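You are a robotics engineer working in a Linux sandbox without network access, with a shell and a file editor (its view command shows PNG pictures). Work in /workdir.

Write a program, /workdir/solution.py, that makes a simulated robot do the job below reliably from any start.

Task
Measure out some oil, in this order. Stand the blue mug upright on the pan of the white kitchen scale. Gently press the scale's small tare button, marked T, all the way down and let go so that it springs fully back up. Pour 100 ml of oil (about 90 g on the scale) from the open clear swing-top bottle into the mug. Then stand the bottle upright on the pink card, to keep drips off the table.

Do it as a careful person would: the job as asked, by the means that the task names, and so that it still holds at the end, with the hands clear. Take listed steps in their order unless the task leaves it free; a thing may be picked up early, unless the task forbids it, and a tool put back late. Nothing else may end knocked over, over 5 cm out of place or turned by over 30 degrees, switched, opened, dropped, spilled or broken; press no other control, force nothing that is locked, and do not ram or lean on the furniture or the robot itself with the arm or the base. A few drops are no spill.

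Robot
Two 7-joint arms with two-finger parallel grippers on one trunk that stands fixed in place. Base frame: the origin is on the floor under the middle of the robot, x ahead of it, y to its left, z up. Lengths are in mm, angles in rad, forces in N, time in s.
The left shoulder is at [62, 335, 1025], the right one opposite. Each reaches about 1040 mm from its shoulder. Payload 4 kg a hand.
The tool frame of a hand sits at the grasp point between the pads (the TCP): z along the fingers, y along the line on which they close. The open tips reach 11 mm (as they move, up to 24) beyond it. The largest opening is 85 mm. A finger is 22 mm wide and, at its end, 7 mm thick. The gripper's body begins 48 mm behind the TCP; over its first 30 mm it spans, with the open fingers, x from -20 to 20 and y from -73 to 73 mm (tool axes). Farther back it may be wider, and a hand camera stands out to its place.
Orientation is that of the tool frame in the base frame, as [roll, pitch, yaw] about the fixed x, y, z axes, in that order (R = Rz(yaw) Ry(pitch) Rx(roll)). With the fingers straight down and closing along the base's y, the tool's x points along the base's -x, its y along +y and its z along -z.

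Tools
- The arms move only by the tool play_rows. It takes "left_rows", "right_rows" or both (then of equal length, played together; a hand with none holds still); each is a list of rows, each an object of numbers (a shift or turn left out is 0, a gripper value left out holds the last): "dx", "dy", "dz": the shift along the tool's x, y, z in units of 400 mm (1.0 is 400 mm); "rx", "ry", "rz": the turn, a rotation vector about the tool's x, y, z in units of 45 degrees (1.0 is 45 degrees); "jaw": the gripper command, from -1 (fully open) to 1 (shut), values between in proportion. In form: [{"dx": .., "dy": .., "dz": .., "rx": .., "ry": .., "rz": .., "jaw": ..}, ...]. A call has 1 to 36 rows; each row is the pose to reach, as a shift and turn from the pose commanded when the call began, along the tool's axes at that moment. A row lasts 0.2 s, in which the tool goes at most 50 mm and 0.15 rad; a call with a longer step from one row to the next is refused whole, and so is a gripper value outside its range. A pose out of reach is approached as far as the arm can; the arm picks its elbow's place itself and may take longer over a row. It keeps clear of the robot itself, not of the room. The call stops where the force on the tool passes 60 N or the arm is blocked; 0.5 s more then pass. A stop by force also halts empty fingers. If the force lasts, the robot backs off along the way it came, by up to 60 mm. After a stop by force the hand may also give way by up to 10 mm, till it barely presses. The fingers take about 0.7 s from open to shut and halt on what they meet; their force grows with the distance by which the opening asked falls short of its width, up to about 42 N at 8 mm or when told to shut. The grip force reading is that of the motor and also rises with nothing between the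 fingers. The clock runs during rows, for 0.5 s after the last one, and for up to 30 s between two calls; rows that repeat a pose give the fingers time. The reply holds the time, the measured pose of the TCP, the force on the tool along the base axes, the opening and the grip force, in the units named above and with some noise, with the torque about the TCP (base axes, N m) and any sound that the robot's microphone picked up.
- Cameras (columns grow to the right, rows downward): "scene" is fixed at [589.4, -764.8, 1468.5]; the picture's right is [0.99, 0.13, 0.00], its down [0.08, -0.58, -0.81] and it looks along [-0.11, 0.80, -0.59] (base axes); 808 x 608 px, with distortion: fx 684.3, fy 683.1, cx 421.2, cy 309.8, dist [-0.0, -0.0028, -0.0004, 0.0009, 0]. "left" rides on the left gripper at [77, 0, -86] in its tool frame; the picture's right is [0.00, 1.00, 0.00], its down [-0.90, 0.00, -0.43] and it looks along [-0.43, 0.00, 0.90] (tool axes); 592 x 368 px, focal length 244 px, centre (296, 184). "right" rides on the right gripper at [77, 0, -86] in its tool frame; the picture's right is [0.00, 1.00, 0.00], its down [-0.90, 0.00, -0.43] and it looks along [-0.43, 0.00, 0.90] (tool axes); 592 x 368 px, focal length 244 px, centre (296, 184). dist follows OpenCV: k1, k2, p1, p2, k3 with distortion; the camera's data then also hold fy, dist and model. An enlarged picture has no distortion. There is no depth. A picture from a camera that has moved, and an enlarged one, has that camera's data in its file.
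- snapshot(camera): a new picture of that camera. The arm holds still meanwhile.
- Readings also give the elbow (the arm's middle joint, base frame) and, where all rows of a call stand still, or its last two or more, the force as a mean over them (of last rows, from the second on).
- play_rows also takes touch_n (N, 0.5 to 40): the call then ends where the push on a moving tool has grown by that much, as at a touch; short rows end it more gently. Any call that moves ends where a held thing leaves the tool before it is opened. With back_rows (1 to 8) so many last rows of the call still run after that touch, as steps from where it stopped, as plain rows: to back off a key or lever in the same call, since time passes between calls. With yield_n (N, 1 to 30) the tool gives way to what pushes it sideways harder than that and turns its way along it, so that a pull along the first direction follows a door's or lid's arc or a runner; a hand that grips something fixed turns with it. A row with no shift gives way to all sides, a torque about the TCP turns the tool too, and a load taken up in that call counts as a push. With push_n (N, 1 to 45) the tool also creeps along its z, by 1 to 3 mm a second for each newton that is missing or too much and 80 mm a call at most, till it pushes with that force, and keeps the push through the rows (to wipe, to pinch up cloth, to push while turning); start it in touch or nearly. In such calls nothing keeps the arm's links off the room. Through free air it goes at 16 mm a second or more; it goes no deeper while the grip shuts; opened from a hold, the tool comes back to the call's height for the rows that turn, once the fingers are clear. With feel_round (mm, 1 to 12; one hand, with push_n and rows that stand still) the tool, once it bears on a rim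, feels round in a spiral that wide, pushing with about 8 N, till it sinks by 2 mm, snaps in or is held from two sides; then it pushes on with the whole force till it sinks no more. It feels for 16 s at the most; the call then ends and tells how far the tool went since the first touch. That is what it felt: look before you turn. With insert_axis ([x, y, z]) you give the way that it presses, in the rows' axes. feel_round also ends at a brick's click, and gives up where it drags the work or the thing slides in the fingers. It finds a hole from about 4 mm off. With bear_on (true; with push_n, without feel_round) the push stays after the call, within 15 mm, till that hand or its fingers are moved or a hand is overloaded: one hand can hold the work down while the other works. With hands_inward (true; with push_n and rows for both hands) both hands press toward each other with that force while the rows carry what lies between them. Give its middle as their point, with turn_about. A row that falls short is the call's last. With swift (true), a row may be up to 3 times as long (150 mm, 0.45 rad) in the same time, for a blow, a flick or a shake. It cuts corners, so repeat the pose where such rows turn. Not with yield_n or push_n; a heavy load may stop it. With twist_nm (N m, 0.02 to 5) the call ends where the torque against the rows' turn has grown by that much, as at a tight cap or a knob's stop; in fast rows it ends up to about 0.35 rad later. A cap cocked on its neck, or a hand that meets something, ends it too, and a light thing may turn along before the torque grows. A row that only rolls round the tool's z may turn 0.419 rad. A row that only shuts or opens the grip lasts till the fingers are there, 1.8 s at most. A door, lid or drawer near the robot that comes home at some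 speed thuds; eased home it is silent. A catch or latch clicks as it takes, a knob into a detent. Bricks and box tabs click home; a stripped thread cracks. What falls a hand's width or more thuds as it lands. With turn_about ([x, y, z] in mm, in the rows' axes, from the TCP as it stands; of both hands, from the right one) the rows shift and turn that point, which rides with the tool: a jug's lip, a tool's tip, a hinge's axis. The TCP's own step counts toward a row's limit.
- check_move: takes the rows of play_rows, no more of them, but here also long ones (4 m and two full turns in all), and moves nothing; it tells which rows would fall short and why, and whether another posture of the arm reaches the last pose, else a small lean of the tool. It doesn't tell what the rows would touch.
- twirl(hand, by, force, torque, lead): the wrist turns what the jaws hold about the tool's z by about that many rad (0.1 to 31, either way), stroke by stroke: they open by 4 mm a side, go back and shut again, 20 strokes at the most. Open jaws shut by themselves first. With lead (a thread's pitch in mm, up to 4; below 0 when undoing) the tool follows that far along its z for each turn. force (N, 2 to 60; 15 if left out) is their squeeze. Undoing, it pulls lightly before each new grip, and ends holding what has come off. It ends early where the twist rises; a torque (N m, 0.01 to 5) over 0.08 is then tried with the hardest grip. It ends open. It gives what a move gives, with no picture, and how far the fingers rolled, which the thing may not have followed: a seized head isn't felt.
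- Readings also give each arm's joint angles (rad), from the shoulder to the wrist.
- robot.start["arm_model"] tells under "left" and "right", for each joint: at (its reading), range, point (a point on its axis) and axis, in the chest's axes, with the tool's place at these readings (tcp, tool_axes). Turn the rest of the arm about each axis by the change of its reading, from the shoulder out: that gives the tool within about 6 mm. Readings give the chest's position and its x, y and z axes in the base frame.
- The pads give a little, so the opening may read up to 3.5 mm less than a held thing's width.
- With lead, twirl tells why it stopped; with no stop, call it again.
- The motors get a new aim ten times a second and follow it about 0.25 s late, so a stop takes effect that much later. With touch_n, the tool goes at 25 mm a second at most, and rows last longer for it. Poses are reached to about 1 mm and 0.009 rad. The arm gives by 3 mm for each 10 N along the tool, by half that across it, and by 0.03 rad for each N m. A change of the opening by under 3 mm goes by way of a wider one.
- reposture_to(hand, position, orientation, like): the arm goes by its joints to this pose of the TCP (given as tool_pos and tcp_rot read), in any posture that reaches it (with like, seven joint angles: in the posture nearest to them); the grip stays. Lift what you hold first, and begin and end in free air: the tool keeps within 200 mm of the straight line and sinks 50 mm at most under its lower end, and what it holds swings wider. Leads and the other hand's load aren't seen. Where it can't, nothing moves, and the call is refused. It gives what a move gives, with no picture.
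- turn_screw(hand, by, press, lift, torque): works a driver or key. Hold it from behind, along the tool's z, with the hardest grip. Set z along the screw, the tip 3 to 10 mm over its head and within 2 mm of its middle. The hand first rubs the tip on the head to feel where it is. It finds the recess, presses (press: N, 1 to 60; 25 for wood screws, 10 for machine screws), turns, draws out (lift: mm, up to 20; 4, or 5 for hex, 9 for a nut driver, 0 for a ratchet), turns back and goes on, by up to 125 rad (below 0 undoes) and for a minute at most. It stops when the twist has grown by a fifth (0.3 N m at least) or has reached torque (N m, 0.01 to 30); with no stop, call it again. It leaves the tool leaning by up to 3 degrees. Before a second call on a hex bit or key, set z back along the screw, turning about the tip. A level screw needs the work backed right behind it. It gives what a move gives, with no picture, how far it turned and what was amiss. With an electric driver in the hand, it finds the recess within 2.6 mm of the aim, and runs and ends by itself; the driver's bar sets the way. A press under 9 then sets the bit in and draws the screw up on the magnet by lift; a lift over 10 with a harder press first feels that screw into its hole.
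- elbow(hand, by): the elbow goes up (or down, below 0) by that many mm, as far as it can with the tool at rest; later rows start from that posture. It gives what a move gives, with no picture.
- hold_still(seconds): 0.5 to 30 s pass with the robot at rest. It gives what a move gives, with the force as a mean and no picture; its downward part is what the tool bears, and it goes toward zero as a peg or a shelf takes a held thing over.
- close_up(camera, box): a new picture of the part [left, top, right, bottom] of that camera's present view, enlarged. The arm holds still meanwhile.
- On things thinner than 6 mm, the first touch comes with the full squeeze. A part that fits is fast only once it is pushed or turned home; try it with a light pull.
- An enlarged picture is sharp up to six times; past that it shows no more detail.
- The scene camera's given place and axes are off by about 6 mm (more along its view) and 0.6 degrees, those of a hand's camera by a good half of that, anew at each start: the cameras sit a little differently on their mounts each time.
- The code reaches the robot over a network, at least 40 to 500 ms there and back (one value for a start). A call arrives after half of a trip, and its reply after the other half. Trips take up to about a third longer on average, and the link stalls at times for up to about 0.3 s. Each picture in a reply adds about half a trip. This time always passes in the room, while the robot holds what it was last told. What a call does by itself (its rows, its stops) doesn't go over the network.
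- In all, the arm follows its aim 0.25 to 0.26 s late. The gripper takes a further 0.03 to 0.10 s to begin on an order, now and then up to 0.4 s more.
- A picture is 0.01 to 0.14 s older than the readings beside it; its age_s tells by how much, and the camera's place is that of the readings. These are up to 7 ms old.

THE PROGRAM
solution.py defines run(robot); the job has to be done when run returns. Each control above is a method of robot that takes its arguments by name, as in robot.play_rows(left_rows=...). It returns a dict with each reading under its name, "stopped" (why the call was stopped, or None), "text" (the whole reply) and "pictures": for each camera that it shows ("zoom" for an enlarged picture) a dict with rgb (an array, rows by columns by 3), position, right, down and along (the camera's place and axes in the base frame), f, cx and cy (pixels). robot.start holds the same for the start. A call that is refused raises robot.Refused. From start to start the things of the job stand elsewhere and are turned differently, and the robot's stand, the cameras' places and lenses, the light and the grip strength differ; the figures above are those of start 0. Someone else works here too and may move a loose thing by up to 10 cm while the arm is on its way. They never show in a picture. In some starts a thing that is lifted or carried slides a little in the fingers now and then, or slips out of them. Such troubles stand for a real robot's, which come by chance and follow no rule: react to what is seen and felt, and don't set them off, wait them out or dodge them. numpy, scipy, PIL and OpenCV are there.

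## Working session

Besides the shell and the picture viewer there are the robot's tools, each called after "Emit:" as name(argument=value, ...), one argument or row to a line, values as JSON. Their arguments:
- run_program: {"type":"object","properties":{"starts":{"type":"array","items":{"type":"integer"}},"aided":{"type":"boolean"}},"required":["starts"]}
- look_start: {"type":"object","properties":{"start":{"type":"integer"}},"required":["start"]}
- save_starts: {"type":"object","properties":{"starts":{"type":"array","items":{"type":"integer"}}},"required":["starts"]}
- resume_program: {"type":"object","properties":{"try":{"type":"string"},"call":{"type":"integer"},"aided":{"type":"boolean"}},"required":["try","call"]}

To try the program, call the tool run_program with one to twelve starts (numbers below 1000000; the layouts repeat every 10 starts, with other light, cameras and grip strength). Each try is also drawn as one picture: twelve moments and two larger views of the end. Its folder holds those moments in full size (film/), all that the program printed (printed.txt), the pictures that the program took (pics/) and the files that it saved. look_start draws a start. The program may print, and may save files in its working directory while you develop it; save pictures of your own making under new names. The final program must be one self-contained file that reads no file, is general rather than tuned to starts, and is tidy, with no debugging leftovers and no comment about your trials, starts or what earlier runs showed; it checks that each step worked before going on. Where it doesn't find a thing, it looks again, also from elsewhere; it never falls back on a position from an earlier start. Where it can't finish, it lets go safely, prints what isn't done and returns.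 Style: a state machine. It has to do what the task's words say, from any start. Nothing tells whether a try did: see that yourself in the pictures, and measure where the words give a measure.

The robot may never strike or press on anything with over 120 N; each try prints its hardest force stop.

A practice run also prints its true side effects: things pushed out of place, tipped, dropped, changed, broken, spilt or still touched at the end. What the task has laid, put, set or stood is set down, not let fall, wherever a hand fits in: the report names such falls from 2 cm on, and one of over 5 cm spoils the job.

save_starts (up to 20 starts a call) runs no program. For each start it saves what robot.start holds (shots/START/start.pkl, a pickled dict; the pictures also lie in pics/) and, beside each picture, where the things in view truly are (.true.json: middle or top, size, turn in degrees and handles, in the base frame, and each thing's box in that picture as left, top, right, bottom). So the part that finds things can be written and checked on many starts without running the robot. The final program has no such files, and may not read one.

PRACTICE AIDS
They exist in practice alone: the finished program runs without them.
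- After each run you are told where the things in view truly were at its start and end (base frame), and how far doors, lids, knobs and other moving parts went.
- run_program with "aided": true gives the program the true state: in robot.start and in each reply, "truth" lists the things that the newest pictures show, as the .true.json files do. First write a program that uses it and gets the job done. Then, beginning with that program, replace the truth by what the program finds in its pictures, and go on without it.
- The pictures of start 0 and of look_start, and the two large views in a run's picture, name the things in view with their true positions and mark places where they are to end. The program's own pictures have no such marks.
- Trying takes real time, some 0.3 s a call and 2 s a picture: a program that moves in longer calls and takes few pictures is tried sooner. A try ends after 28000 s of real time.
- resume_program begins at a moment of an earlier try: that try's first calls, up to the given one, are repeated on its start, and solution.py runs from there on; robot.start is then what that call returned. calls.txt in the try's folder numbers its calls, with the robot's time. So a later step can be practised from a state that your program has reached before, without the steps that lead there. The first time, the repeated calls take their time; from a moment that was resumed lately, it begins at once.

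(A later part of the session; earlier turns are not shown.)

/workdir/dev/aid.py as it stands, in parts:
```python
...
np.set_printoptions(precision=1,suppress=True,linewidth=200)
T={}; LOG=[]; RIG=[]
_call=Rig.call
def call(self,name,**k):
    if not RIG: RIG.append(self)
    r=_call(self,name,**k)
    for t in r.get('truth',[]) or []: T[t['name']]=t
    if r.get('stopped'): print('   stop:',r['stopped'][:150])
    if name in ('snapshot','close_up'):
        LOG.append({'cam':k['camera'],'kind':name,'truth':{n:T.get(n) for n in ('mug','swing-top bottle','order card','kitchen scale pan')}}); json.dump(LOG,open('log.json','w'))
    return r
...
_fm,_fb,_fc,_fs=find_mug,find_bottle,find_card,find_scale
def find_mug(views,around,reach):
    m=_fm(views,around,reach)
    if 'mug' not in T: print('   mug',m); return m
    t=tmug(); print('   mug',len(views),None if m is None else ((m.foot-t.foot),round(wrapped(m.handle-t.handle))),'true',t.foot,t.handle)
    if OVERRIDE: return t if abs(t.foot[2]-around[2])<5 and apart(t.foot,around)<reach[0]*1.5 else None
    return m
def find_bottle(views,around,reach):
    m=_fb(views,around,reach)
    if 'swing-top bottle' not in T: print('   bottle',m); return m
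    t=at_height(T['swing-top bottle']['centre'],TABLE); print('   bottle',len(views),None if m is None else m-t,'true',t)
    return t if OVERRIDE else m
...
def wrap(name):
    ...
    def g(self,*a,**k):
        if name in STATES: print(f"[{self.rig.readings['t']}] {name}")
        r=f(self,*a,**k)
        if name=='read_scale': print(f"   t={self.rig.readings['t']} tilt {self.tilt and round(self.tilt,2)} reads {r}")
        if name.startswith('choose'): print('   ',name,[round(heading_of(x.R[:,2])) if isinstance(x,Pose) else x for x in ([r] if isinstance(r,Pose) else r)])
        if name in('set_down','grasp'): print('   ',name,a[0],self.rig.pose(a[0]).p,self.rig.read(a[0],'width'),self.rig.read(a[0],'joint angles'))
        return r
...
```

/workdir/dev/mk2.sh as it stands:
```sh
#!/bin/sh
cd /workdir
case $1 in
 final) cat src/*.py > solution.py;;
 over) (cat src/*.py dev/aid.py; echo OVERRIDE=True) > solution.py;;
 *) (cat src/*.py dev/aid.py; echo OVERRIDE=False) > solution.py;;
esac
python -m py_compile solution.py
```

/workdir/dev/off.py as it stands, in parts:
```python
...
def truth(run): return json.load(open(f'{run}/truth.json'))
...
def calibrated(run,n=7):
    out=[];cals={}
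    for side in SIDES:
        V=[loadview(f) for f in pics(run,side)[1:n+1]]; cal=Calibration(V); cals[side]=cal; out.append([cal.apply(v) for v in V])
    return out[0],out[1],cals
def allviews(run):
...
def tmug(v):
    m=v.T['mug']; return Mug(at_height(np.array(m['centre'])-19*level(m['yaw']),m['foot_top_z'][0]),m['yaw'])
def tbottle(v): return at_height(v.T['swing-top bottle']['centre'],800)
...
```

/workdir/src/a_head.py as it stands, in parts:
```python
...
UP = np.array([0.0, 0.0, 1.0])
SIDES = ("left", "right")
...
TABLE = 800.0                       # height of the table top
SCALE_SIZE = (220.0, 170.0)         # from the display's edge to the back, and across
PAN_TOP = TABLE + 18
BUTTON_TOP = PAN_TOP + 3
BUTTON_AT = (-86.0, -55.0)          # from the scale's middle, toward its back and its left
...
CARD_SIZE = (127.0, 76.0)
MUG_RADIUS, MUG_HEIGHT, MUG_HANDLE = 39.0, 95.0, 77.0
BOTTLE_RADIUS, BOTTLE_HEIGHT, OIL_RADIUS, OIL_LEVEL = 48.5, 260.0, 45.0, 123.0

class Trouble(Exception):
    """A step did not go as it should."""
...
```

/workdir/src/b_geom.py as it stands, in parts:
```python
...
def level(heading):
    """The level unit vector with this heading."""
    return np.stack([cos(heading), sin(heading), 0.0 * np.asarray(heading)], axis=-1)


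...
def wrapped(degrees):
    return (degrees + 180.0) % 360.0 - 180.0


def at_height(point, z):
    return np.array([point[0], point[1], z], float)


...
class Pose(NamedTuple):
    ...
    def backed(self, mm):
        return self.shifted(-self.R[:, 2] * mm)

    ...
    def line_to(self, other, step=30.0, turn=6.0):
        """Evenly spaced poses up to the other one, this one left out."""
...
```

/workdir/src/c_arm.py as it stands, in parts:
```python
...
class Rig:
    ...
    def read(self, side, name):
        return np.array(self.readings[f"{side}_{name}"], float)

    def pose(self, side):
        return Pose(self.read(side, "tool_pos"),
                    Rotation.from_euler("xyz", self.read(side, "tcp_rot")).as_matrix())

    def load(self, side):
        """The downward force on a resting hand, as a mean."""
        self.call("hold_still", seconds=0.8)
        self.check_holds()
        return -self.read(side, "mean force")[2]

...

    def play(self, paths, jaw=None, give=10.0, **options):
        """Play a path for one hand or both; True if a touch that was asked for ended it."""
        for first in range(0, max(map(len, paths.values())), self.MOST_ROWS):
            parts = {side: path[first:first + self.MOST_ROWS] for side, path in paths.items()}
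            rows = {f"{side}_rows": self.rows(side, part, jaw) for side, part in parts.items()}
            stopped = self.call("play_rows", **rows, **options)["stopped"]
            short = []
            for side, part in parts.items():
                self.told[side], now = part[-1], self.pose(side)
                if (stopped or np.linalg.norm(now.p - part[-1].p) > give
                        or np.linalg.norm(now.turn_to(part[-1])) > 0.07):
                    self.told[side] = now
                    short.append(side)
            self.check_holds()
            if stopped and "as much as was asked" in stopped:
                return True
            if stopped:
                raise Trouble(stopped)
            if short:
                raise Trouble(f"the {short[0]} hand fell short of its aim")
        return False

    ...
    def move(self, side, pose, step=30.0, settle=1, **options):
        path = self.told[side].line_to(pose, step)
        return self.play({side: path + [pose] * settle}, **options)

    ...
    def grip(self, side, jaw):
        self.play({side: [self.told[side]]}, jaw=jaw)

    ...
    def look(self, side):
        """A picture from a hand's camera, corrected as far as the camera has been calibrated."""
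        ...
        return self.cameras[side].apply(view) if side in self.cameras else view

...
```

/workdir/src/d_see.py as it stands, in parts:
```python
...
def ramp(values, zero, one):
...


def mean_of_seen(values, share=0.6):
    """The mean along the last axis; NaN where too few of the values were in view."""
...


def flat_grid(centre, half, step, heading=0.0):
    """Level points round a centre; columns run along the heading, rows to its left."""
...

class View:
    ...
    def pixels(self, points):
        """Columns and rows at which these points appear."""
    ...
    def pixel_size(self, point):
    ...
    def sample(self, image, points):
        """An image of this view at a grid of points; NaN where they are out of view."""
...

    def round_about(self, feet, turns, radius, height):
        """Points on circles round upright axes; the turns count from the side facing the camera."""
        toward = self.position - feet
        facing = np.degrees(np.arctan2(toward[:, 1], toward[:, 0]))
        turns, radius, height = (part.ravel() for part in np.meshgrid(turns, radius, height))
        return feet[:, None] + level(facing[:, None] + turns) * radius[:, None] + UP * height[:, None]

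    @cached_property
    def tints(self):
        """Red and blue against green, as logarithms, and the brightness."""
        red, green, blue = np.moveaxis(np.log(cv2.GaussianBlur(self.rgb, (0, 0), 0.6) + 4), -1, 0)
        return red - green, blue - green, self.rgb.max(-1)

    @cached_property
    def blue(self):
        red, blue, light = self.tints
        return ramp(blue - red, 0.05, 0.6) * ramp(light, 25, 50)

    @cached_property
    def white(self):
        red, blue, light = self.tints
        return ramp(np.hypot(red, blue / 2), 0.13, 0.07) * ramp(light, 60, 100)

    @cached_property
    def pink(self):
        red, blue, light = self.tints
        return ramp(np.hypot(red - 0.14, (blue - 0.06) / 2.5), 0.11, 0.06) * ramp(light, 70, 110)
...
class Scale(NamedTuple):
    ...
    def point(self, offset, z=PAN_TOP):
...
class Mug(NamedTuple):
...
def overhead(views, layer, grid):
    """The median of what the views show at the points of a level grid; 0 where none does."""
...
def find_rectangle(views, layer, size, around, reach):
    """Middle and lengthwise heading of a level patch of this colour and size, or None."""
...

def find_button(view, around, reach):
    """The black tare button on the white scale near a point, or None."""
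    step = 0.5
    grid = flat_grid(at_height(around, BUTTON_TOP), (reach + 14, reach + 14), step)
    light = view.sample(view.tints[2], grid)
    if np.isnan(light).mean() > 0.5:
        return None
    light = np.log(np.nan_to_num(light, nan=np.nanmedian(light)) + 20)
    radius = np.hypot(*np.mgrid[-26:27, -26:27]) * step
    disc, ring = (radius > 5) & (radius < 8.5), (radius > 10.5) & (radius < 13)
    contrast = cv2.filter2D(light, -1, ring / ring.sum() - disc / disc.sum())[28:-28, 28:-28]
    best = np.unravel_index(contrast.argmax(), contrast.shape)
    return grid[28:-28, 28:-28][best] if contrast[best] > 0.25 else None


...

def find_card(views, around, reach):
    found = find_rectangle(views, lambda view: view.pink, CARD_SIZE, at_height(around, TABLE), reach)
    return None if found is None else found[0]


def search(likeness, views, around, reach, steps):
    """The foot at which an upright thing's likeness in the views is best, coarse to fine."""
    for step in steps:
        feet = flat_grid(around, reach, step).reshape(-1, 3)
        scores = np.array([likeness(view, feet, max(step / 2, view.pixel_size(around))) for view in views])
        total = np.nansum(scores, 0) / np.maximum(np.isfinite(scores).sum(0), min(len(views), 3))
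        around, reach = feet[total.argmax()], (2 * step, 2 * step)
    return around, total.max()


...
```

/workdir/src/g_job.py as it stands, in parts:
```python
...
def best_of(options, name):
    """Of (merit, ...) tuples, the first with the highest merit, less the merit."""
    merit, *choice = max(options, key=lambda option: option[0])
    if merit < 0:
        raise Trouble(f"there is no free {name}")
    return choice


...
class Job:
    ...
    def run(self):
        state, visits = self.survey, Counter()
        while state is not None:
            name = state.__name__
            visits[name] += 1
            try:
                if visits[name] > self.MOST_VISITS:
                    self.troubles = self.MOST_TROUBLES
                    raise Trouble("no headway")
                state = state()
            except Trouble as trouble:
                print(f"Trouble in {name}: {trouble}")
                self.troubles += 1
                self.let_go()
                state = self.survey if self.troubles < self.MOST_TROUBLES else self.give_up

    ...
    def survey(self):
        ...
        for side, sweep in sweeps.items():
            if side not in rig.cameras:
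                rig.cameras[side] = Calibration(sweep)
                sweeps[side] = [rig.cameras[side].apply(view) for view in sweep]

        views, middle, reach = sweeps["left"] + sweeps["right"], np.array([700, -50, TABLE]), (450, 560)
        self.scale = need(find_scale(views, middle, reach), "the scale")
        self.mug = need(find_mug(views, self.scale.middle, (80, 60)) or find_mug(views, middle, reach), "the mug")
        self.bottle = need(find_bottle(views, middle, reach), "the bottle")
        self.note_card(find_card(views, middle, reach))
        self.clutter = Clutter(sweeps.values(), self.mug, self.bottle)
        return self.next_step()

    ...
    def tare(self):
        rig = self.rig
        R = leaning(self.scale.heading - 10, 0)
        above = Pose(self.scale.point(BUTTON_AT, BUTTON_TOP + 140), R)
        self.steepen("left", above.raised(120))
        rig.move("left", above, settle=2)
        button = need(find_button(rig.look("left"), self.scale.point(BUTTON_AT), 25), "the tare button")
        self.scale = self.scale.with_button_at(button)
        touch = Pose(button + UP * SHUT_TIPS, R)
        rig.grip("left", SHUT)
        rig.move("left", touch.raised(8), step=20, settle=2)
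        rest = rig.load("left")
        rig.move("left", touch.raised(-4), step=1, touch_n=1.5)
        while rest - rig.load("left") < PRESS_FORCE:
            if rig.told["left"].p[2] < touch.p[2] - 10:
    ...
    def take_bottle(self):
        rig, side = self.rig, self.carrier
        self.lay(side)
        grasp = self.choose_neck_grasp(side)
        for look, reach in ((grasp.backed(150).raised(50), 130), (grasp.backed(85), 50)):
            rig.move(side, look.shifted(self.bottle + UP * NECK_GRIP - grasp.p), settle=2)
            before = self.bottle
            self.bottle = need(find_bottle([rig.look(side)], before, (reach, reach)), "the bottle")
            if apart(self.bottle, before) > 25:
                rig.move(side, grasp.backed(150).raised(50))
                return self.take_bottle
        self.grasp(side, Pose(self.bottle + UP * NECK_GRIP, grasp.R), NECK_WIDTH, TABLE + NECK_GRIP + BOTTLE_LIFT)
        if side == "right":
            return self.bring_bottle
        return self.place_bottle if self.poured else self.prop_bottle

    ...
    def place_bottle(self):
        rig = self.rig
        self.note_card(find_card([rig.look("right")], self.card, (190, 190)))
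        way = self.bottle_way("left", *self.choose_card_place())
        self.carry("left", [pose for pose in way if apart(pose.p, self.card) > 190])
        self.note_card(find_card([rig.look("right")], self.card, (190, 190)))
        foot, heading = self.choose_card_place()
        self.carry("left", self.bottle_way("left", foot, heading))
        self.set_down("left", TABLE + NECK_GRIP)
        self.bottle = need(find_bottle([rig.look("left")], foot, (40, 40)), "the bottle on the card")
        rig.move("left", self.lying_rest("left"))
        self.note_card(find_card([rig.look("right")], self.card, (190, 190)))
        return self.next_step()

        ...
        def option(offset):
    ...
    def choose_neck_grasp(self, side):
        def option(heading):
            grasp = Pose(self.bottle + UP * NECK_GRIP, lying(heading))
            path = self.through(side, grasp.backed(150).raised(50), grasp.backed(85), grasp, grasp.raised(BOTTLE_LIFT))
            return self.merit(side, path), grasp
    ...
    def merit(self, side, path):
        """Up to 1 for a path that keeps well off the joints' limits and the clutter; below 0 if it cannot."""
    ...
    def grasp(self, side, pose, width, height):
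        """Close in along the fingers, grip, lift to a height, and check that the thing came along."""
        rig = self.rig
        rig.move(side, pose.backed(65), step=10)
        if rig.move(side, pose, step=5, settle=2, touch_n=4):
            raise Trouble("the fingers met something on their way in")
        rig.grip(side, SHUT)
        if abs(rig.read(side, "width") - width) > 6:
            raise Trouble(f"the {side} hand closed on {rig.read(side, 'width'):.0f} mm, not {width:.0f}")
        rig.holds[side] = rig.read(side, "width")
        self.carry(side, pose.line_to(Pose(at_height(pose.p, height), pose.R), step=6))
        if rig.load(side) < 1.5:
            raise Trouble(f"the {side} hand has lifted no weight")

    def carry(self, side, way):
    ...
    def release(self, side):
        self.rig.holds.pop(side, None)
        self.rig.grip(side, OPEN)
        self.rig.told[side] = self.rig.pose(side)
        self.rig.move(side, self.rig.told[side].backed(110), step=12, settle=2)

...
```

View /workdir/tmp/a.png

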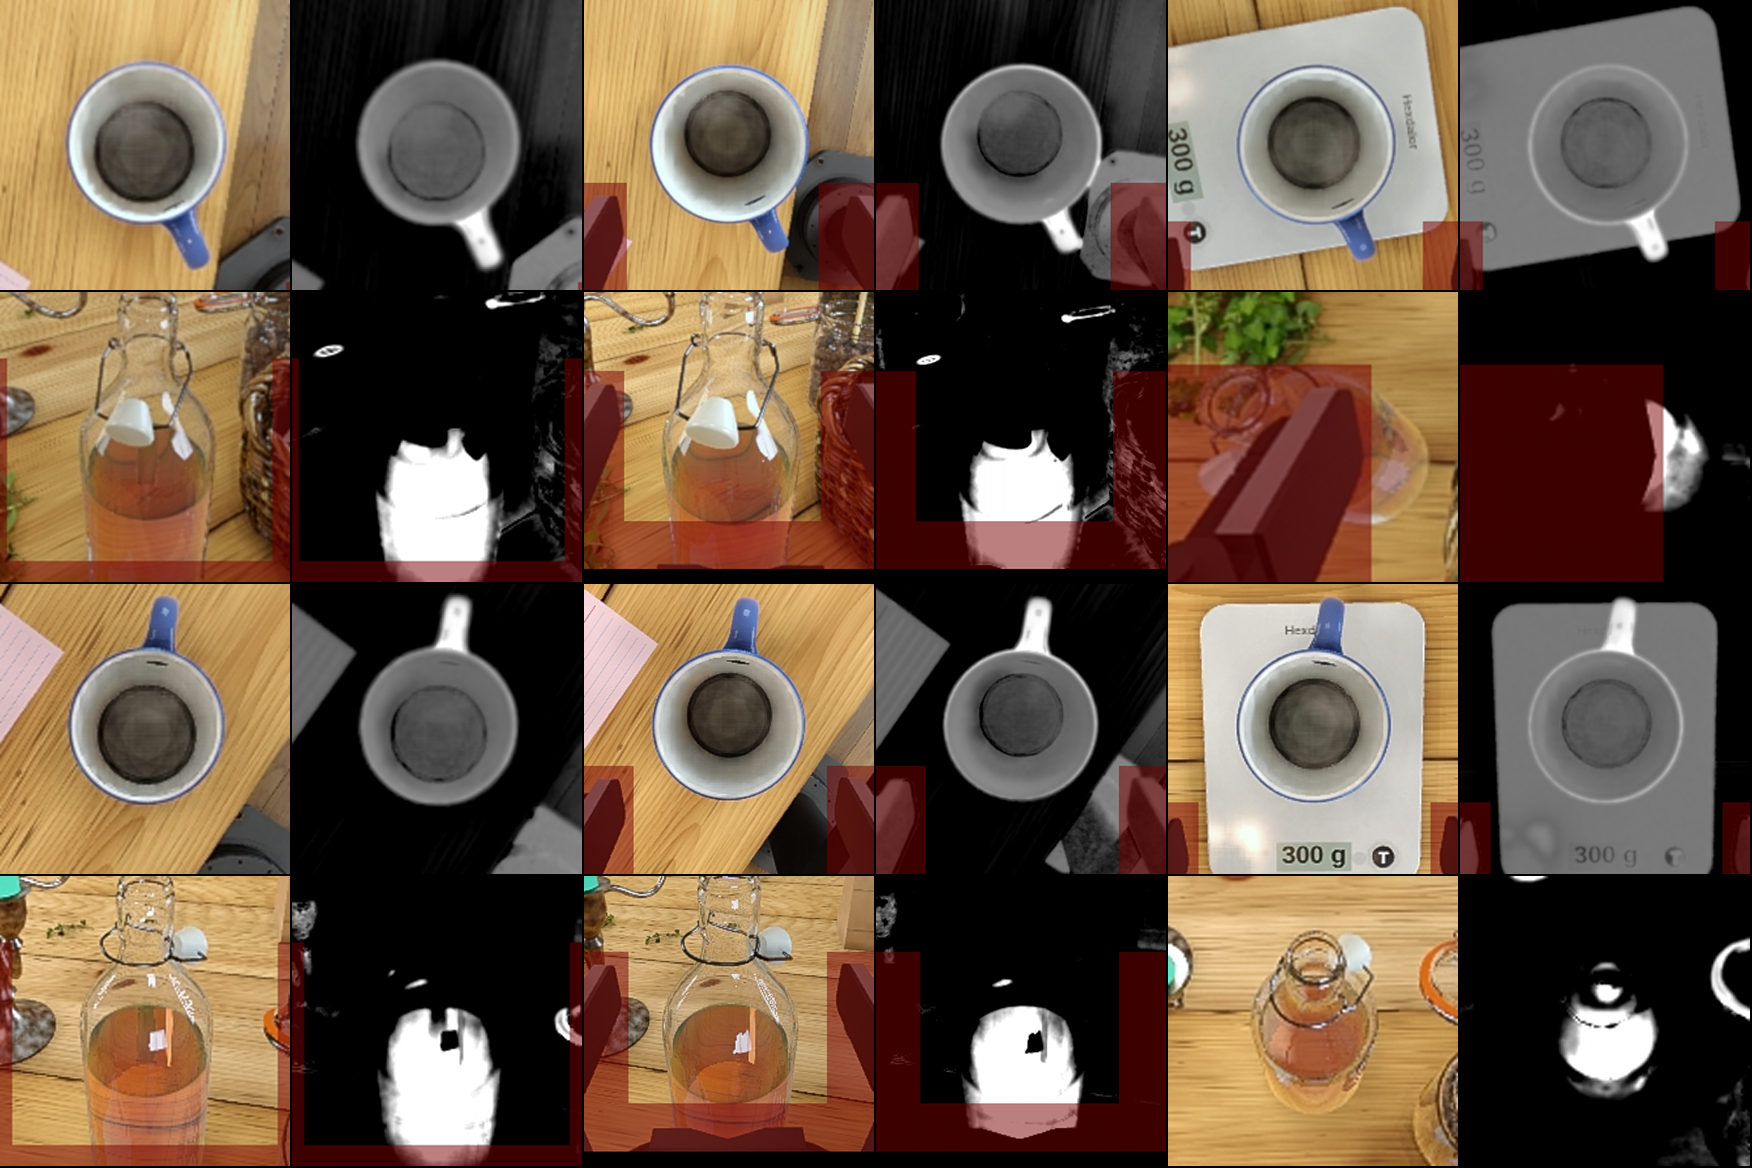

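```bash
cd /workdir && python - <<'E'
d=open('src/d_see.py').read()
a=d.index('def find_button'); b=d.index('def find_card'); c=d.index('def search')
d=d[:a]+'''def dark_spot(view, around, reach):
    """The place near a point that looks most like the black tare button, and its contrast."""
    step = 0.5
    grid = flat_grid(at_height(around, BUTTON_TOP), (reach + 14, reach + 14), step)
    light = view.sample(view.tints[2], grid)
    if np.isnan(light).mean() > 0.5:
        return around, 0.0
    light = np.log(np.nan_to_num(light, nan=np.nanmedian(light)) + 20)
    radius = np.hypot(*np.mgrid[-26:27, -26:27]) * step
    disc, ring = (radius > 5) & (radius < 8.5), (radius > 10.5) & (radius < 13)
    contrast = cv2.filter2D(light, -1, ring / ring.sum() - disc / disc.sum())[28:-28, 28:-28]
    best = np.unravel_index(contrast.argmax(), contrast.shape)
    return grid[28:-28, 28:-28][best], contrast[best]


def find_button(view, scale, reach):
    button, contrast = dark_spot(view, scale.point(BUTTON_AT), reach)
    return button if contrast > 0.25 else None


def find_scale(views, around, reach):
    """The white scale, turned so that its button is where a dark spot shows; or None."""
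    found = find_rectangle(views, lambda view: view.white, SCALE_SIZE, at_height(around, PAN_TOP), reach)
    if found is None:
        return None
    scales = [Scale(found[0], wrapped(found[1] + turn)) for turn in (0, 180)]
    contrasts = [sum(dark_spot(view, scale.point(BUTTON_AT), 10)[1] for view in views) for scale in scales]
    return scales[np.argmax(contrasts)] if max(contrasts) > 0.25 else None


'''+d[b:c]+'''def search(likeness, views, around, reach):
    """The foot at which an upright thing's likeness in the views is best, coarse to fine."""
    step = np.clip(max(reach) / 60, 2, 7)
    for _ in range(3):
        feet = flat_grid(around, reach, step).reshape(-1, 3)
        scores = np.array([likeness(view, feet, max(step / 2, view.pixel_size(around))) for view in views])
        total = np.nansum(scores, 0) / np.maximum(np.isfinite(scores).sum(0), min(len(views), 3))
        around, reach, step = feet[total.argmax()], (2 * step, 2 * step), step / 3
    return around, total.max()


def mug_likeness(view, feet, blur):
    """A white inside within a rim that stands out in colour, with a blue handle or wall beside it."""
    def ring(layer, radius, height=MUG_HEIGHT - 0.5):
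        return view.sample(layer, view.round_about(feet, np.arange(0, 360, 12), radius, height))
    inner, rim, outer = (ring(view.cool, radius) for radius in (36.5 - blur, 38, 39.5 + blur))
    edge = mean_of_seen(np.abs(rim - inner) + np.abs(rim - outer))
    white = mean_of_seen(ramp(np.abs(inner - 0.5), 0.25, 0.1))
    return edge * white * ramp(mean_of_seen(ring(view.blue, 54, HANDLE_TOP), 0.4), 0, 0.02)


def find_mug(views, around, reach):
    """The mug, standing at the height of the point round which to look, or None."""
    foot, score = search(mug_likeness, views, around, reach)
    if score < MUG_SCORE:
        return None
    headings = np.arange(0, 360, 3.0)
    handle = foot + level(headings)[:, None] * np.arange(50, 69, 3.0)[:, None] + UP * HANDLE_TOP
    blue = mean_of_seen(overhead(views, lambda view: view.blue * behind_mug(view, foot), handle))
    return Mug(foot, wrapped(headings[ndimage.gaussian_filter1d(blue, 2, mode="wrap").argmax()]))


def behind_mug(view, foot):
    """An image that is 0 where the mug's body is, else 1."""
    body = view.round_about(foot[None], np.arange(0, 360, 10), MUG_RADIUS + 3, (0, MUG_HEIGHT))[0]
    hull = cv2.convexHull(view.pixels(body).clip(-999, 1999).astype(np.int32))
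    return cv2.fillConvexPoly(np.ones(view.clear.shape, np.float32), hull, 0)


def bottle_likeness(view, feet, blur, oil):
    """An amber disc of oil that is darker than what lies round it."""
    def ring(layer, radius, height=oil):
        return view.sample(layer, view.round_about(feet, np.arange(0, 360, 10), radius, height))
    inner, outer = (ring(view.shade, OIL_RADIUS + side * (0.5 + blur)) for side in (-1, 1))
    amber = mean_of_seen(ring(view.amber, (18, 34)))
    around = mean_of_seen(ring(view.amber, BOTTLE_RADIUS + 8 + blur, oil + 30), 0.3)
    return mean_of_seen(np.clip((inner - outer) / 0.2, -0.5, 1)) * amber * (1 - around)


def find_bottle(views, around, reach, grams_out):
    """The foot of the standing bottle, or None."""
    oil = OIL_LEVEL - grams_out / OIL_GRAMS_PER_MM
    foot, score = search(partial(bottle_likeness, oil=oil), views, at_height(around, TABLE), reach)
    return foot if score > BOTTLE_SCORE else None


'''
d=d.replace('''    @cached_property
    def blue(self):''','''    @cached_property
    def shade(self):
        return -np.log(cv2.GaussianBlur(self.rgb[..., 1], (0, 0), 0.6) + 10)

    @cached_property
    def cool(self):
        """0 for wood, a half for white, 1 for the mug's blue."""
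        red, blue, _ = self.tints
        return ramp(blue - red, -0.7, 0.7)

    @cached_property
    def blue(self):''').replace("ramp(blue - red, 0.05, 0.6)","ramp(blue - red, 0.2, 0.7)")
open('src/d_see.py','w').write(d)
h=open('src/a_head.py').read()
h=h.replace("MUG_RADIUS, MUG_HEIGHT, MUG_HANDLE = 39.0, 95.0, 77.0","MUG_RADIUS, MUG_HEIGHT = 39.0, 95.0\nHANDLE_REACH, HANDLE_TOP = 77.0, 82.0")
h=h.replace("BOTTLE_RADIUS, BOTTLE_HEIGHT, OIL_RADIUS, OIL_LEVEL = 48.5, 260.0, 45.0, 123.0","BOTTLE_RADIUS, BOTTLE_HEIGHT = 48.5, 260.0\nOIL_RADIUS, OIL_LEVEL, OIL_GRAMS_PER_MM = 45.0, 123.0, 5.8\nMUG_SCORE, BOTTLE_SCORE = 0.1, 0.1")
open('src/a_head.py','w').write(h)
E
sed -i 's/MUG_HANDLE/HANDLE_REACH/' src/*.py
cat > dev/t12.py <<'E'
exec(open('/workdir/dev/off.py').read())
_s=search; SC=[0]
def search(*a):
    r=_s(*a); SC[0]=r[1]; return r
mid=np.array([700,-50,800.]); reach=(450,560)
def second(lik,V,true):
    feet=flat_grid(mid,reach,7.).reshape(-1,3); sc=np.array([lik(v,feet,3.5) for v in V]); tot=np.nansum(sc,0)/np.maximum(np.isfinite(sc).sum(0),3)
    far=np.linalg.norm((feet-true)[:,:2],axis=1)>60; return round(float(tot[~far].max()),2),round(float(tot[far].max()),2)
def ev(tag,V,M,B):
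    t=time.time(); m=find_mug(V,at_height(mid,M.foot[2]),reach); s1=SC[0]; b=find_bottle(V,mid,reach,0); s2=SC[0]; t=time.time()-t
    print(tag,'mug',m and ((m.foot-M.foot)[:2],round(wrapped(m.handle-M.handle))),round(s1,2),second(mug_likeness,V,M.foot),'bottle',None if b is None else (b-B)[:2],round(s2,2),second(partial(bottle_likeness,oil=123),V,B),round(t,1))
if __name__=='__main__':
  for run in sorted(glob.glob('runs/013*')):
    T=truth(run); L,R,cals=calibrated(run); ev(run[-2:],L+R,Mug(at_height(T['mug']['centre'],800)-19*level(T['mug']['yaw']),T['mug']['yaw']),at_height(T['swing-top bottle']['centre'],800))
  for run in ('runs/014_start40','runs/014_start46'):
    V=allviews(run); ev(run[-2:],V[:14],tmug(V[13]),tbottle(V[13]))
    for v in (V[14],V[15],V[17]):
        M=tmug(v); m=find_mug([v],M.foot+[11,7,0],(130,130)); print('   mug',m and (v.tool.R.T@(m.foot-M.foot),round(wrapped(m.handle-M.handle))),round(SC[0],2))
    for v in (V[20],V[21]):
        B=tbottle(v); b=find_bottle([v],B+[11,7,0],(130,130),0); print('   bottle',None if b is None else v.tool.R.T@(b-B),round(SC[0],2))
E
python dev/t12.py
```

```text
30 mug (array([ 2. , -0.2]), 0) 0.34 (0.34, 0.05) bottle [ 1.8 -3. ] 0.34 (0.34, 0.15) 17.8
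31 mug (array([3.4, 3.1]), 0) 0.28 (0.29, 0.06) bottle [ 4.9 -4.8] 0.3 (0.32, 0.14) 16.8
33 mug (array([-1. ,  0.6]), 2) 0.35 (0.4, 0.07) bottle [-1.9  1.3] 0.36 (0.35, 0.14) 17.8
34 mug (array([1.1, 1.3]), 3) 0.33 (0.32, 0.06) bottle [-7.  6.] 0.3 (0.31, 0.15) 22.6
35 mug (array([ 8.3, -4. ]), 5) 0.27 (0.32, 0.05) bottle [ 6.7 -1.8] 0.38 (0.37, 0.16) 30.1
36 mug (array([-2.4, -1.4]), 3) 0.35 (0.39, 0.04) bottle [1.7 0.4] 0.33 (0.34, 0.14) 17.2
37 mug (array([10.1, -5.5]), 5) 0.3 (0.31, 0.05) bottle [-8.9 -5.6] 0.26 (0.26, 0.15) 36.3
39 mug (array([0.7, 1.7]), -1) 0.34 (0.37, 0.05) bottle [-0.1  3.1] 0.32 (0.33, 0.19) 30.4
40 mug (array([ 1.2, -5.6]), 0) 0.3 (0.34, 0.05) bottle [ 1. -3.] 0.35 (0.35, 0.24) 51.0
   mug (array([1.8, 1.6, 0.7]), 0) 0.33
   mug (array([1.9, 1.1, 0.7]), 0) 0.38
   mug (array([-2.6, -0.6, -0.9]), 3) 0.19
   bottle [-0.   0.3  0.9] 0.41
   bottle [  0.2  -9.5 -27. ] 0.48
46 mug (array([ 3.8, -2.9]), 0) 0.35 (0.39, 0.04) bottle [ 4.  -0.3] 0.43 (0.43, 0.22) 12.5
   mug (array([1.8, 0.2, 0.7]), 0) 0.51
   mug (array([ 1.7, -0.1,  0.6]), 0) 0.67
   mug (array([2. , 0.7, 0.7]), 0) 0.25
   bottle [-0.   2.1  2.5] 0.65
   bottle [-0.   0.8  2. ] 0.69
```

```bash
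cd /workdir && python - <<'E'
d=open('src/d_see.py').read()
a=d.index('def search'); b=d.index('def mug_likeness')
d=d[:a]+'''def search(likeness, hint, height, views, around, reach):
    """The foot at which an upright thing's likeness in the views is best, and that likeness.

    The search goes from coarse to fine, and only where a hint shows at the given height.
    """
    step, score = np.clip(max(reach) / 60, 2, 7), 0.0
    grid = flat_grid(around, reach, step)
    feet = grid[ndimage.uniform_filter(overhead(views, hint, grid + UP * height), int(40 / step)) > 0.35]
    for _ in range(3 if len(feet) else 0):
        scores = np.array([likeness(view, feet, max(step / 2, view.pixel_size(around))) for view in views])
        total = np.nansum(scores, 0) / np.maximum(np.isfinite(scores).sum(0), min(len(views), 3))
        around, score = feet[total.argmax()], total.max()
        feet, step = flat_grid(around, (2 * step, 2 * step), step / 3).reshape(-1, 3), step / 3
    return around, score


'''+d[b:]
d=d.replace("search(mug_likeness, views,","search(mug_likeness, lambda view: view.cool > 0.2, MUG_HEIGHT, views,")
d=d.replace("search(partial(bottle_likeness, oil=oil), views, at_height(around, TABLE), reach)","search(partial(bottle_likeness, oil=oil), lambda view: view.amber, oil,\n                         views, at_height(around, TABLE), reach)")
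a=d.index('def bottle_likeness'); b=d.index('def find_bottle')
d=d[:a]+'''def bottle_likeness(view, feet, blur, oil):
    """An evenly amber disc of oil that is darker than what lies round it, with clear glass above."""
    def ring(layer, radius, height=oil):
        return view.sample(layer, view.round_about(feet, np.arange(0, 360, 10), radius, height))
    inner, outer = (ring(view.shade, OIL_RADIUS + side * (0.5 + blur)) for side in (-1, 1))
    edge = np.nan_to_num(np.clip((inner - outer) / 0.2, -0.5, 1)).mean(1)
    amber = mean_of_seen(ring(view.amber, (18, 34)))
    around = mean_of_seen(ring(view.amber, BOTTLE_RADIUS + 8 + blur, oil + 30), 0.3)
    return edge * amber * (1 - around)


'''+d[b:]
open('src/d_see.py','w').write(d)
E
sed -i 's/return round(float(tot\[~far\].max()),2),round(float(tot\[far\].max()),2)/return round(float(tot[far].max()),2),feet[far][tot[far].argmax()][:2]/; s/,second(mug_likeness,V,M.foot)//' dev/t12.py
python dev/t12.py
```

```text
30 mug (array([ 2. , -0.2]), 0) 0.34 bottle [ 1.8 -3. ] 0.31 (0.14, array([ 754., -442.])) 2.7
31 mug (array([3.4, 3.1]), 0) 0.28 bottle [ 3.3 -0.1] 0.26 (0.13, array([ 705., -393.])) 2.3
33 mug (array([-1. ,  0.6]), 2) 0.35 bottle [-1.9  1.3] 0.36 (0.13, array([ 747., -449.])) 1.7
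34 mug (array([1.1, 1.3]), 3) 0.33 bottle [-6.2  6. ] 0.26 (0.14, array([ 691., -442.])) 1.6
35 mug (array([ 8.3, -4. ]), 5) 0.27 bottle [ 6.7 -1.8] 0.38 (0.15, array([ 747., -505.])) 1.9
36 mug (array([-2.4, -1.4]), 3) 0.35 bottle [1.7 0.4] 0.31 (0.14, array([ 670., -484.])) 1.9
37 mug (array([10.1, -5.5]), 5) 0.3 bottle [-7.3 -5.6] 0.25 (0.15, array([ 740., -498.])) 1.5
39 mug (array([0.7, 1.7]), -1) 0.34 bottle [-0.1  2.3] 0.31 (0.17, array([ 656., -449.])) 1.2
40 mug (array([ 1.2, -5.6]), 0) 0.3 bottle [ 1. -3.] 0.35 (0.24, array([ 761., -449.])) 4.7
   mug (array([1.8, 1.6, 0.7]), 0) 0.33
   mug (array([1.9, 1.1, 0.7]), 0) 0.38
   mug (array([-2.6, -0.6, -0.9]), 3) 0.19
   bottle [-0.   0.3  0.9] 0.41
   bottle [ 0.   0.5 -1.4] 0.3
46 mug (array([ 3.8, -2.9]), 0) 0.35 bottle [ 0.9 -0.3] 0.37 (0.22, array([ 656., -491.])) 1.7
   mug (array([1.8, 0.2, 0.7]), 0) 0.51
   mug (array([ 1.7, -0.1,  0.6]), 0) 0.67
   mug (array([2. , 0.7, 0.7]), 0) 0.25
   bottle [-0.   2.1  2.5] 0.65
   bottle [-0.   0.9  2.7] 0.61
```

```bash
cd /workdir && sed -i 's|np.clip((inner - outer) / 0.2, -0.5, 1)|np.clip((inner - outer) / 0.12, -1.5, 1)|' src/d_see.py && python dev/t12.py | grep bottle | sed 's/mug.*bottle//'
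```

```text
30  [ 1.8 -3. ] 0.3 (0.12, array([761.,  -8.])) 1.5
31  [ 4.9 -4. ] 0.28 (0.11, array([ 698., -400.])) 1.6
33  [-1.1 -0.2] 0.36 (0.14, array([ 908., -106.])) 1.5
34  [-4.7  3.7] 0.24 (0.13, array([782., -22.])) 1.6
35  [ 5.9 -1.8] 0.4 (0.12, array([ 712., -498.])) 1.8
36  [ 1.7 -0.3] 0.31 (0.12, array([ 852., -155.])) 1.8
37  [-8.1 -5.6] 0.24 (0.13, array([782., -71.])) 1.5
39  [0.7 3.1] 0.3 (0.15, array([ 656., -449.])) 1.4
40  [ 1. -3.] 0.36 (0.22, array([ 754., -449.])) 2.4
   bottle [-0.   0.3  1.5] 0.45
   bottle [ 0.   0.5 -0.9] 0.36
46  [ 0.9 -0.3] 0.39 (0.2, array([ 656., -491.])) 1.3
   bottle [-0.   2.6  3.9] 0.67
   bottle [-0.   1.5  2.8] 0.66
```

```bash
cd /workdir && python - <<'E'
import re
c=open('src/c_arm.py').read()
c=c.replace('''    def play(self, paths, jaw=None, give=10.0, **options):
        """Play a path for one hand or both; True if a touch that was asked for ended it."""
''','''    def play(self, paths, jaw=None, give=10.0, **options):
        """Play a path for one hand or both; True if a touch that was asked for ended it.

        A hand may end up to `give` off its aim, and farther where a load makes the arms sag.
        """
        give = max(give, 35.0) if self.holds else give
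''').replace("> 0.07):","> give / 140):")
c=c.replace("self.play({side: [self.told[side]]}, jaw=jaw)","self.play({side: [self.told[side]]}, jaw=jaw, give=35)")
open('src/c_arm.py','w').write(c)
g=open('src/g_job.py').read()
g=g.replace("        self.rig.told[side] = self.rig.pose(side)\n","")
g=g.replace("state = self.survey if self.troubles < self.MOST_TROUBLES else self.give_up","go_on = self.troubles < self.MOST_TROUBLES and not self.rig.holds\n                state = self.survey if go_on else self.give_up")
g=g.replace('''    """Of (merit, ...) tuples, the first with the highest merit, less the merit."""
    merit, *choice = max(options, key=lambda option: option[0])
    if merit < 0:
        raise Trouble(f"there is no free {name}")
    return choice
''','''    """The best of (merit, ...) tuples, less its merit; earlier ones are liked a little better."""
    usable = [(merit - 0.025 * place, choice) for place, (merit, *choice) in enumerate(options) if merit > 0]
    if not usable:
        raise Trouble(f"there is no free {name}")
    return max(usable, key=lambda option: option[0])[1]
''')
g=g.replace('find_button(rig.look("left"), self.scale.point(BUTTON_AT), ','find_button(rig.look("left"), self.scale, ')
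g=g.replace("find_bottle(views, middle, reach)","find_bottle(views, middle, reach, self.grams)").replace("before, (reach, reach)), \"the bottle\")","before, (reach, reach), self.grams), \"the bottle\")").replace("foot, (40, 40)), \"the bottle on","foot, (40, 40), self.grams), \"the bottle on")
g=g.replace("(grasp.backed(85), 50)","(grasp.backed(105), 60)").replace("grasp.backed(85), grasp,","grasp.backed(105), grasp,")
g=g.replace('''        self.carry(side, pose.line_to(Pose(at_height(pose.p, height), pose.R), step=6))
        if rig.load(side) < 1.5:
            raise Trouble(f"the {side} hand has lifted no weight")
''','''        rig.move(side, Pose(at_height(pose.p, height), pose.R), step=6, settle=6)
        if rig.load(side) < 1.5:
            raise Trouble(f"the {side} hand has lifted no weight")
''')
open('src/g_job.py','w').write(g)
h=open('src/a_head.py').read().replace("\nMUG_SCORE, BOTTLE_SCORE = 0.1, 0.1",""); open('src/a_head.py','w').write(h)
d=open('src/d_see.py').read().replace("score < MUG_SCORE","score < 0.12").replace("score > BOTTLE_SCORE","score > 0.18"); open('src/d_see.py','w').write(d)
a=open('dev/aid.py').read()
a=a.replace("def find_bottle(views,around,reach):\n    m=_fb(views,around,reach)","def find_bottle(views,around,reach,g):\n    m=_fb(views,around,reach,g)")
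a=a.replace("print('   bottle',len(views),None if m is None else m-t,'true',t)","print('   bottle',len(views),None if m is None else m-t,round(SC[0],2),'true',t,T['swing-top bottle']['tilt'])").replace("'true',t.foot,t.handle)","round(SC[0],2),'true',t.foot,t.handle)")
a=a.replace("    if r.get('stopped'): print('   stop:',r['stopped'][:150])","    if r.get('stopped') and 'as much as' not in r['stopped']: print('   stop:',r['stopped'][:250])\n    if 'left_tool_pos' in r: TR.write(f\"{r['t']} {name} \"+' | '.join(f\"{s} p{self.read(s,'tool_pos')} F{np.array(r.get(s+'_mean force',r[s+'_ft_force']))} M{r[s+'_wrist_torque']} w{r[s+'_width']} q{self.read(s,'joint angles')}\" for s in SIDES if name!='play_rows' or s+'_rows' in k)+(' '+str(r.get('sound') or ''))+'\\n'); TR.flush()")
a=a.replace("T={}; LOG=[]; RIG=[]","T={}; LOG=[]; RIG=[]; TR=open('trace.txt','w'); SC=[0]\n_s=search\ndef search(*a):\n    r=_s(*a); SC[0]=r[1]; return r")
a=a.replace("        if name in('set_down','grasp')","        if 0 and name in('set_down','grasp')")
a+='''
_run=run
def run(robot):
    import io,contextlib,sys
    buf=open('out.txt','w')
    with contextlib.redirect_stdout(buf): _run(robot)
    buf.close()
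    for l in open('out.txt'):
        if l.startswith(('Trouble','Done','Not done','   stop')): print(l.rstrip())
'''
open('dev/aid.py','w').write(a)
E
dev/mk2.sh own
```

```text
(no output)
```

Emit:
run_program(
  starts=[40,46],
  aided=true,
)

```text
start 40: the program ran to its end; ended at 400 s after 252 calls; force stops 0; side effects: none; picture: runs/015_start40/film.png
truly, at the start (base frame, mm): mug middle [422.0, -268.0, 847.0], turned 123.0 degrees; kitchen scale pan top [618.0, 100.0, 818.0], turned -90.0 degrees; kitchen scale tare button middle [514.0, 45.0, 819.0], slid to -0.0 (shut 0.0, open 2.0); swing-top bottle middle [809.0, -47.0, 930.0], turned 7.0 degrees; order card middle [572.0, -176.0, 800.0], turned -26.0 degrees; kitchen scale middle [600.0, 100.0, 809.0], turned -90.0 degrees
truly, at the end (base frame, mm): mug middle [621.0, 77.0, 865.0], turned -75.0 degrees; kitchen scale tare button middle [514.0, 45.0, 819.0], slid to -0.0 (shut 0.0, open 2.0); swing-top bottle middle [578.0, -180.0, 930.0], turned 33.0 degrees; order card middle [572.0, -176.0, 800.0], turned -26.0 degrees; bottle stopper middle [543.0, -167.0, 996.0], turned to 115.0 degrees (shut 0.0, open 115.0); wire lever middle [598.0, -187.0, 1017.0], turned to 2.0 degrees (shut 34.0, open 0.0)
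truly, parts that move: kitchen scale tare button slides from 0 (shut) to 2 (open) mm: -0 at the start, -0 to 2 on the way, -0 at the end; bottle stopper turns from 0 (shut) to 115 (open) degrees: 115 at the start, 115 to 115 on the way, 115 at the end; wire lever turns from 34 (shut) to 0 (open) degrees: 0.1 at the start, 0.1 to 2 on the way, 2 at the end; tool drawer slides from 0 (shut) to 310 (open) mm: 0 at the start, 0 to 0 on the way, 0 at the end
   stop: stopped in row 36 (right hand): the arm was blocked; the commanded pose is now the measured one
Trouble in bring_bottle: stopped in row 36 (right hand): the arm was blocked; the commanded pose is now the measured one
Done: 88 g of oil are in the mug, and the bottle stands on the card.

start 46: the program ran to its end; ended at 825 s after 450 calls; force stops 0; side effects: none; picture: runs/015_start46/film.png
truly, at the start (base frame, mm): mug middle [362.0, -213.0, 847.0], turned -66.0 degrees; kitchen scale pan top [518.0, 50.0, 818.0], turned -90.0 degrees; kitchen scale tare button middle [414.0, -5.0, 819.0], slid to -0.0 (shut 0.0, open 2.0); swing-top bottle middle [876.0, -213.0, 930.0], turned -167.0 degrees; order card middle [476.0, -152.0, 800.0], turned -93.0 degrees; kitchen scale middle [500.0, 50.0, 809.0], turned -90.0 degrees; bottle cap middle [607.0, -295.0, 913.0], turned 3.0 degrees; dropper cap middle [633.0, -228.0, 875.0], turned -134.0 degrees; dropper cap middle [605.0, -253.0, 875.0], turned -117.0 degrees; bottle cap middle [653.0, -351.0, 913.0], turned 162.0 degrees; dropper cap middle [645.0, -270.0, 875.0], turned 73.0 degrees; bottle cap middle [647.0, -309.0, 894.0], turned 108.0 degrees; bottle cap middle [669.0, -230.0, 878.0], turned -42.0 degrees; dropper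 bottle middle [633.0, -228.0, 853.0], turned -134.0 degrees; oregano sprig middle [767.0, 53.0, 810.0], turned 90.0 degrees; oil bottle middle [682.0, -253.0, 904.0], turned -161.0 degrees
truly, at the end (base frame, mm): mug middle [536.0, 46.0, 865.0], turned -10.0 degrees; kitchen scale pan top [518.0, 50.0, 818.0], turned -90.0 degrees; kitchen scale tare button middle [414.0, -5.0, 819.0], slid to -0.0 (shut 0.0, open 2.0); swing-top bottle middle [479.0, -152.0, 930.0], turned -100.0 degrees; order card middle [476.0, -152.0, 800.0], turned -93.0 degrees; wire lever middle [461.0, -161.0, 1016.0], turned to 5.6 degrees (shut 34.0, open 0.0); bottle stopper middle [512.0, -134.0, 996.0], turned to 115.0 degrees (shut 0.0, open 115.0); candle snuffer middle [448.0, 480.0, 818.0], turned 2.0 degrees; stone mortar middle [440.0, 630.0, 838.0], turned -90.0 degrees
truly, parts that move: kitchen scale tare button slides from 0 (shut) to 2 (open) mm: -0 at the start, -0 to 2 on the way, -0 at the end; wire lever turns from 34 (shut) to 0 (open) degrees: 0.1 at the start, 0.1 to 5.6 on the way, 5.6 at the end; bottle stopper turns from 0 (shut) to 115 (open) degrees: 115 at the start, 115 to 115 on the way, 115 at the end; lavender jar clasp turns from 184 (shut) to 9 (open) degrees: 9 at the start, 9 to 9 on the way, 9 at the end; tool drawer slides from 0 (shut) to 310 (open) mm: 0 at the start, 0 to 0 on the way, 0 at the end; lavender jar lid turns from 0 (shut) to 200 (open) degrees: 200 at the start, 200 to 200 on the way, 200 at the end
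Trouble in prop_bottle: the mug has moved
Trouble in prop_bottle: the bottle does not rest on the right hand
Trouble in prop_bottle: the mug has moved
Trouble in prop_bottle: the mug has moved
Done: 89 g of oil are in the mug, and the bottle stands on the card.
```

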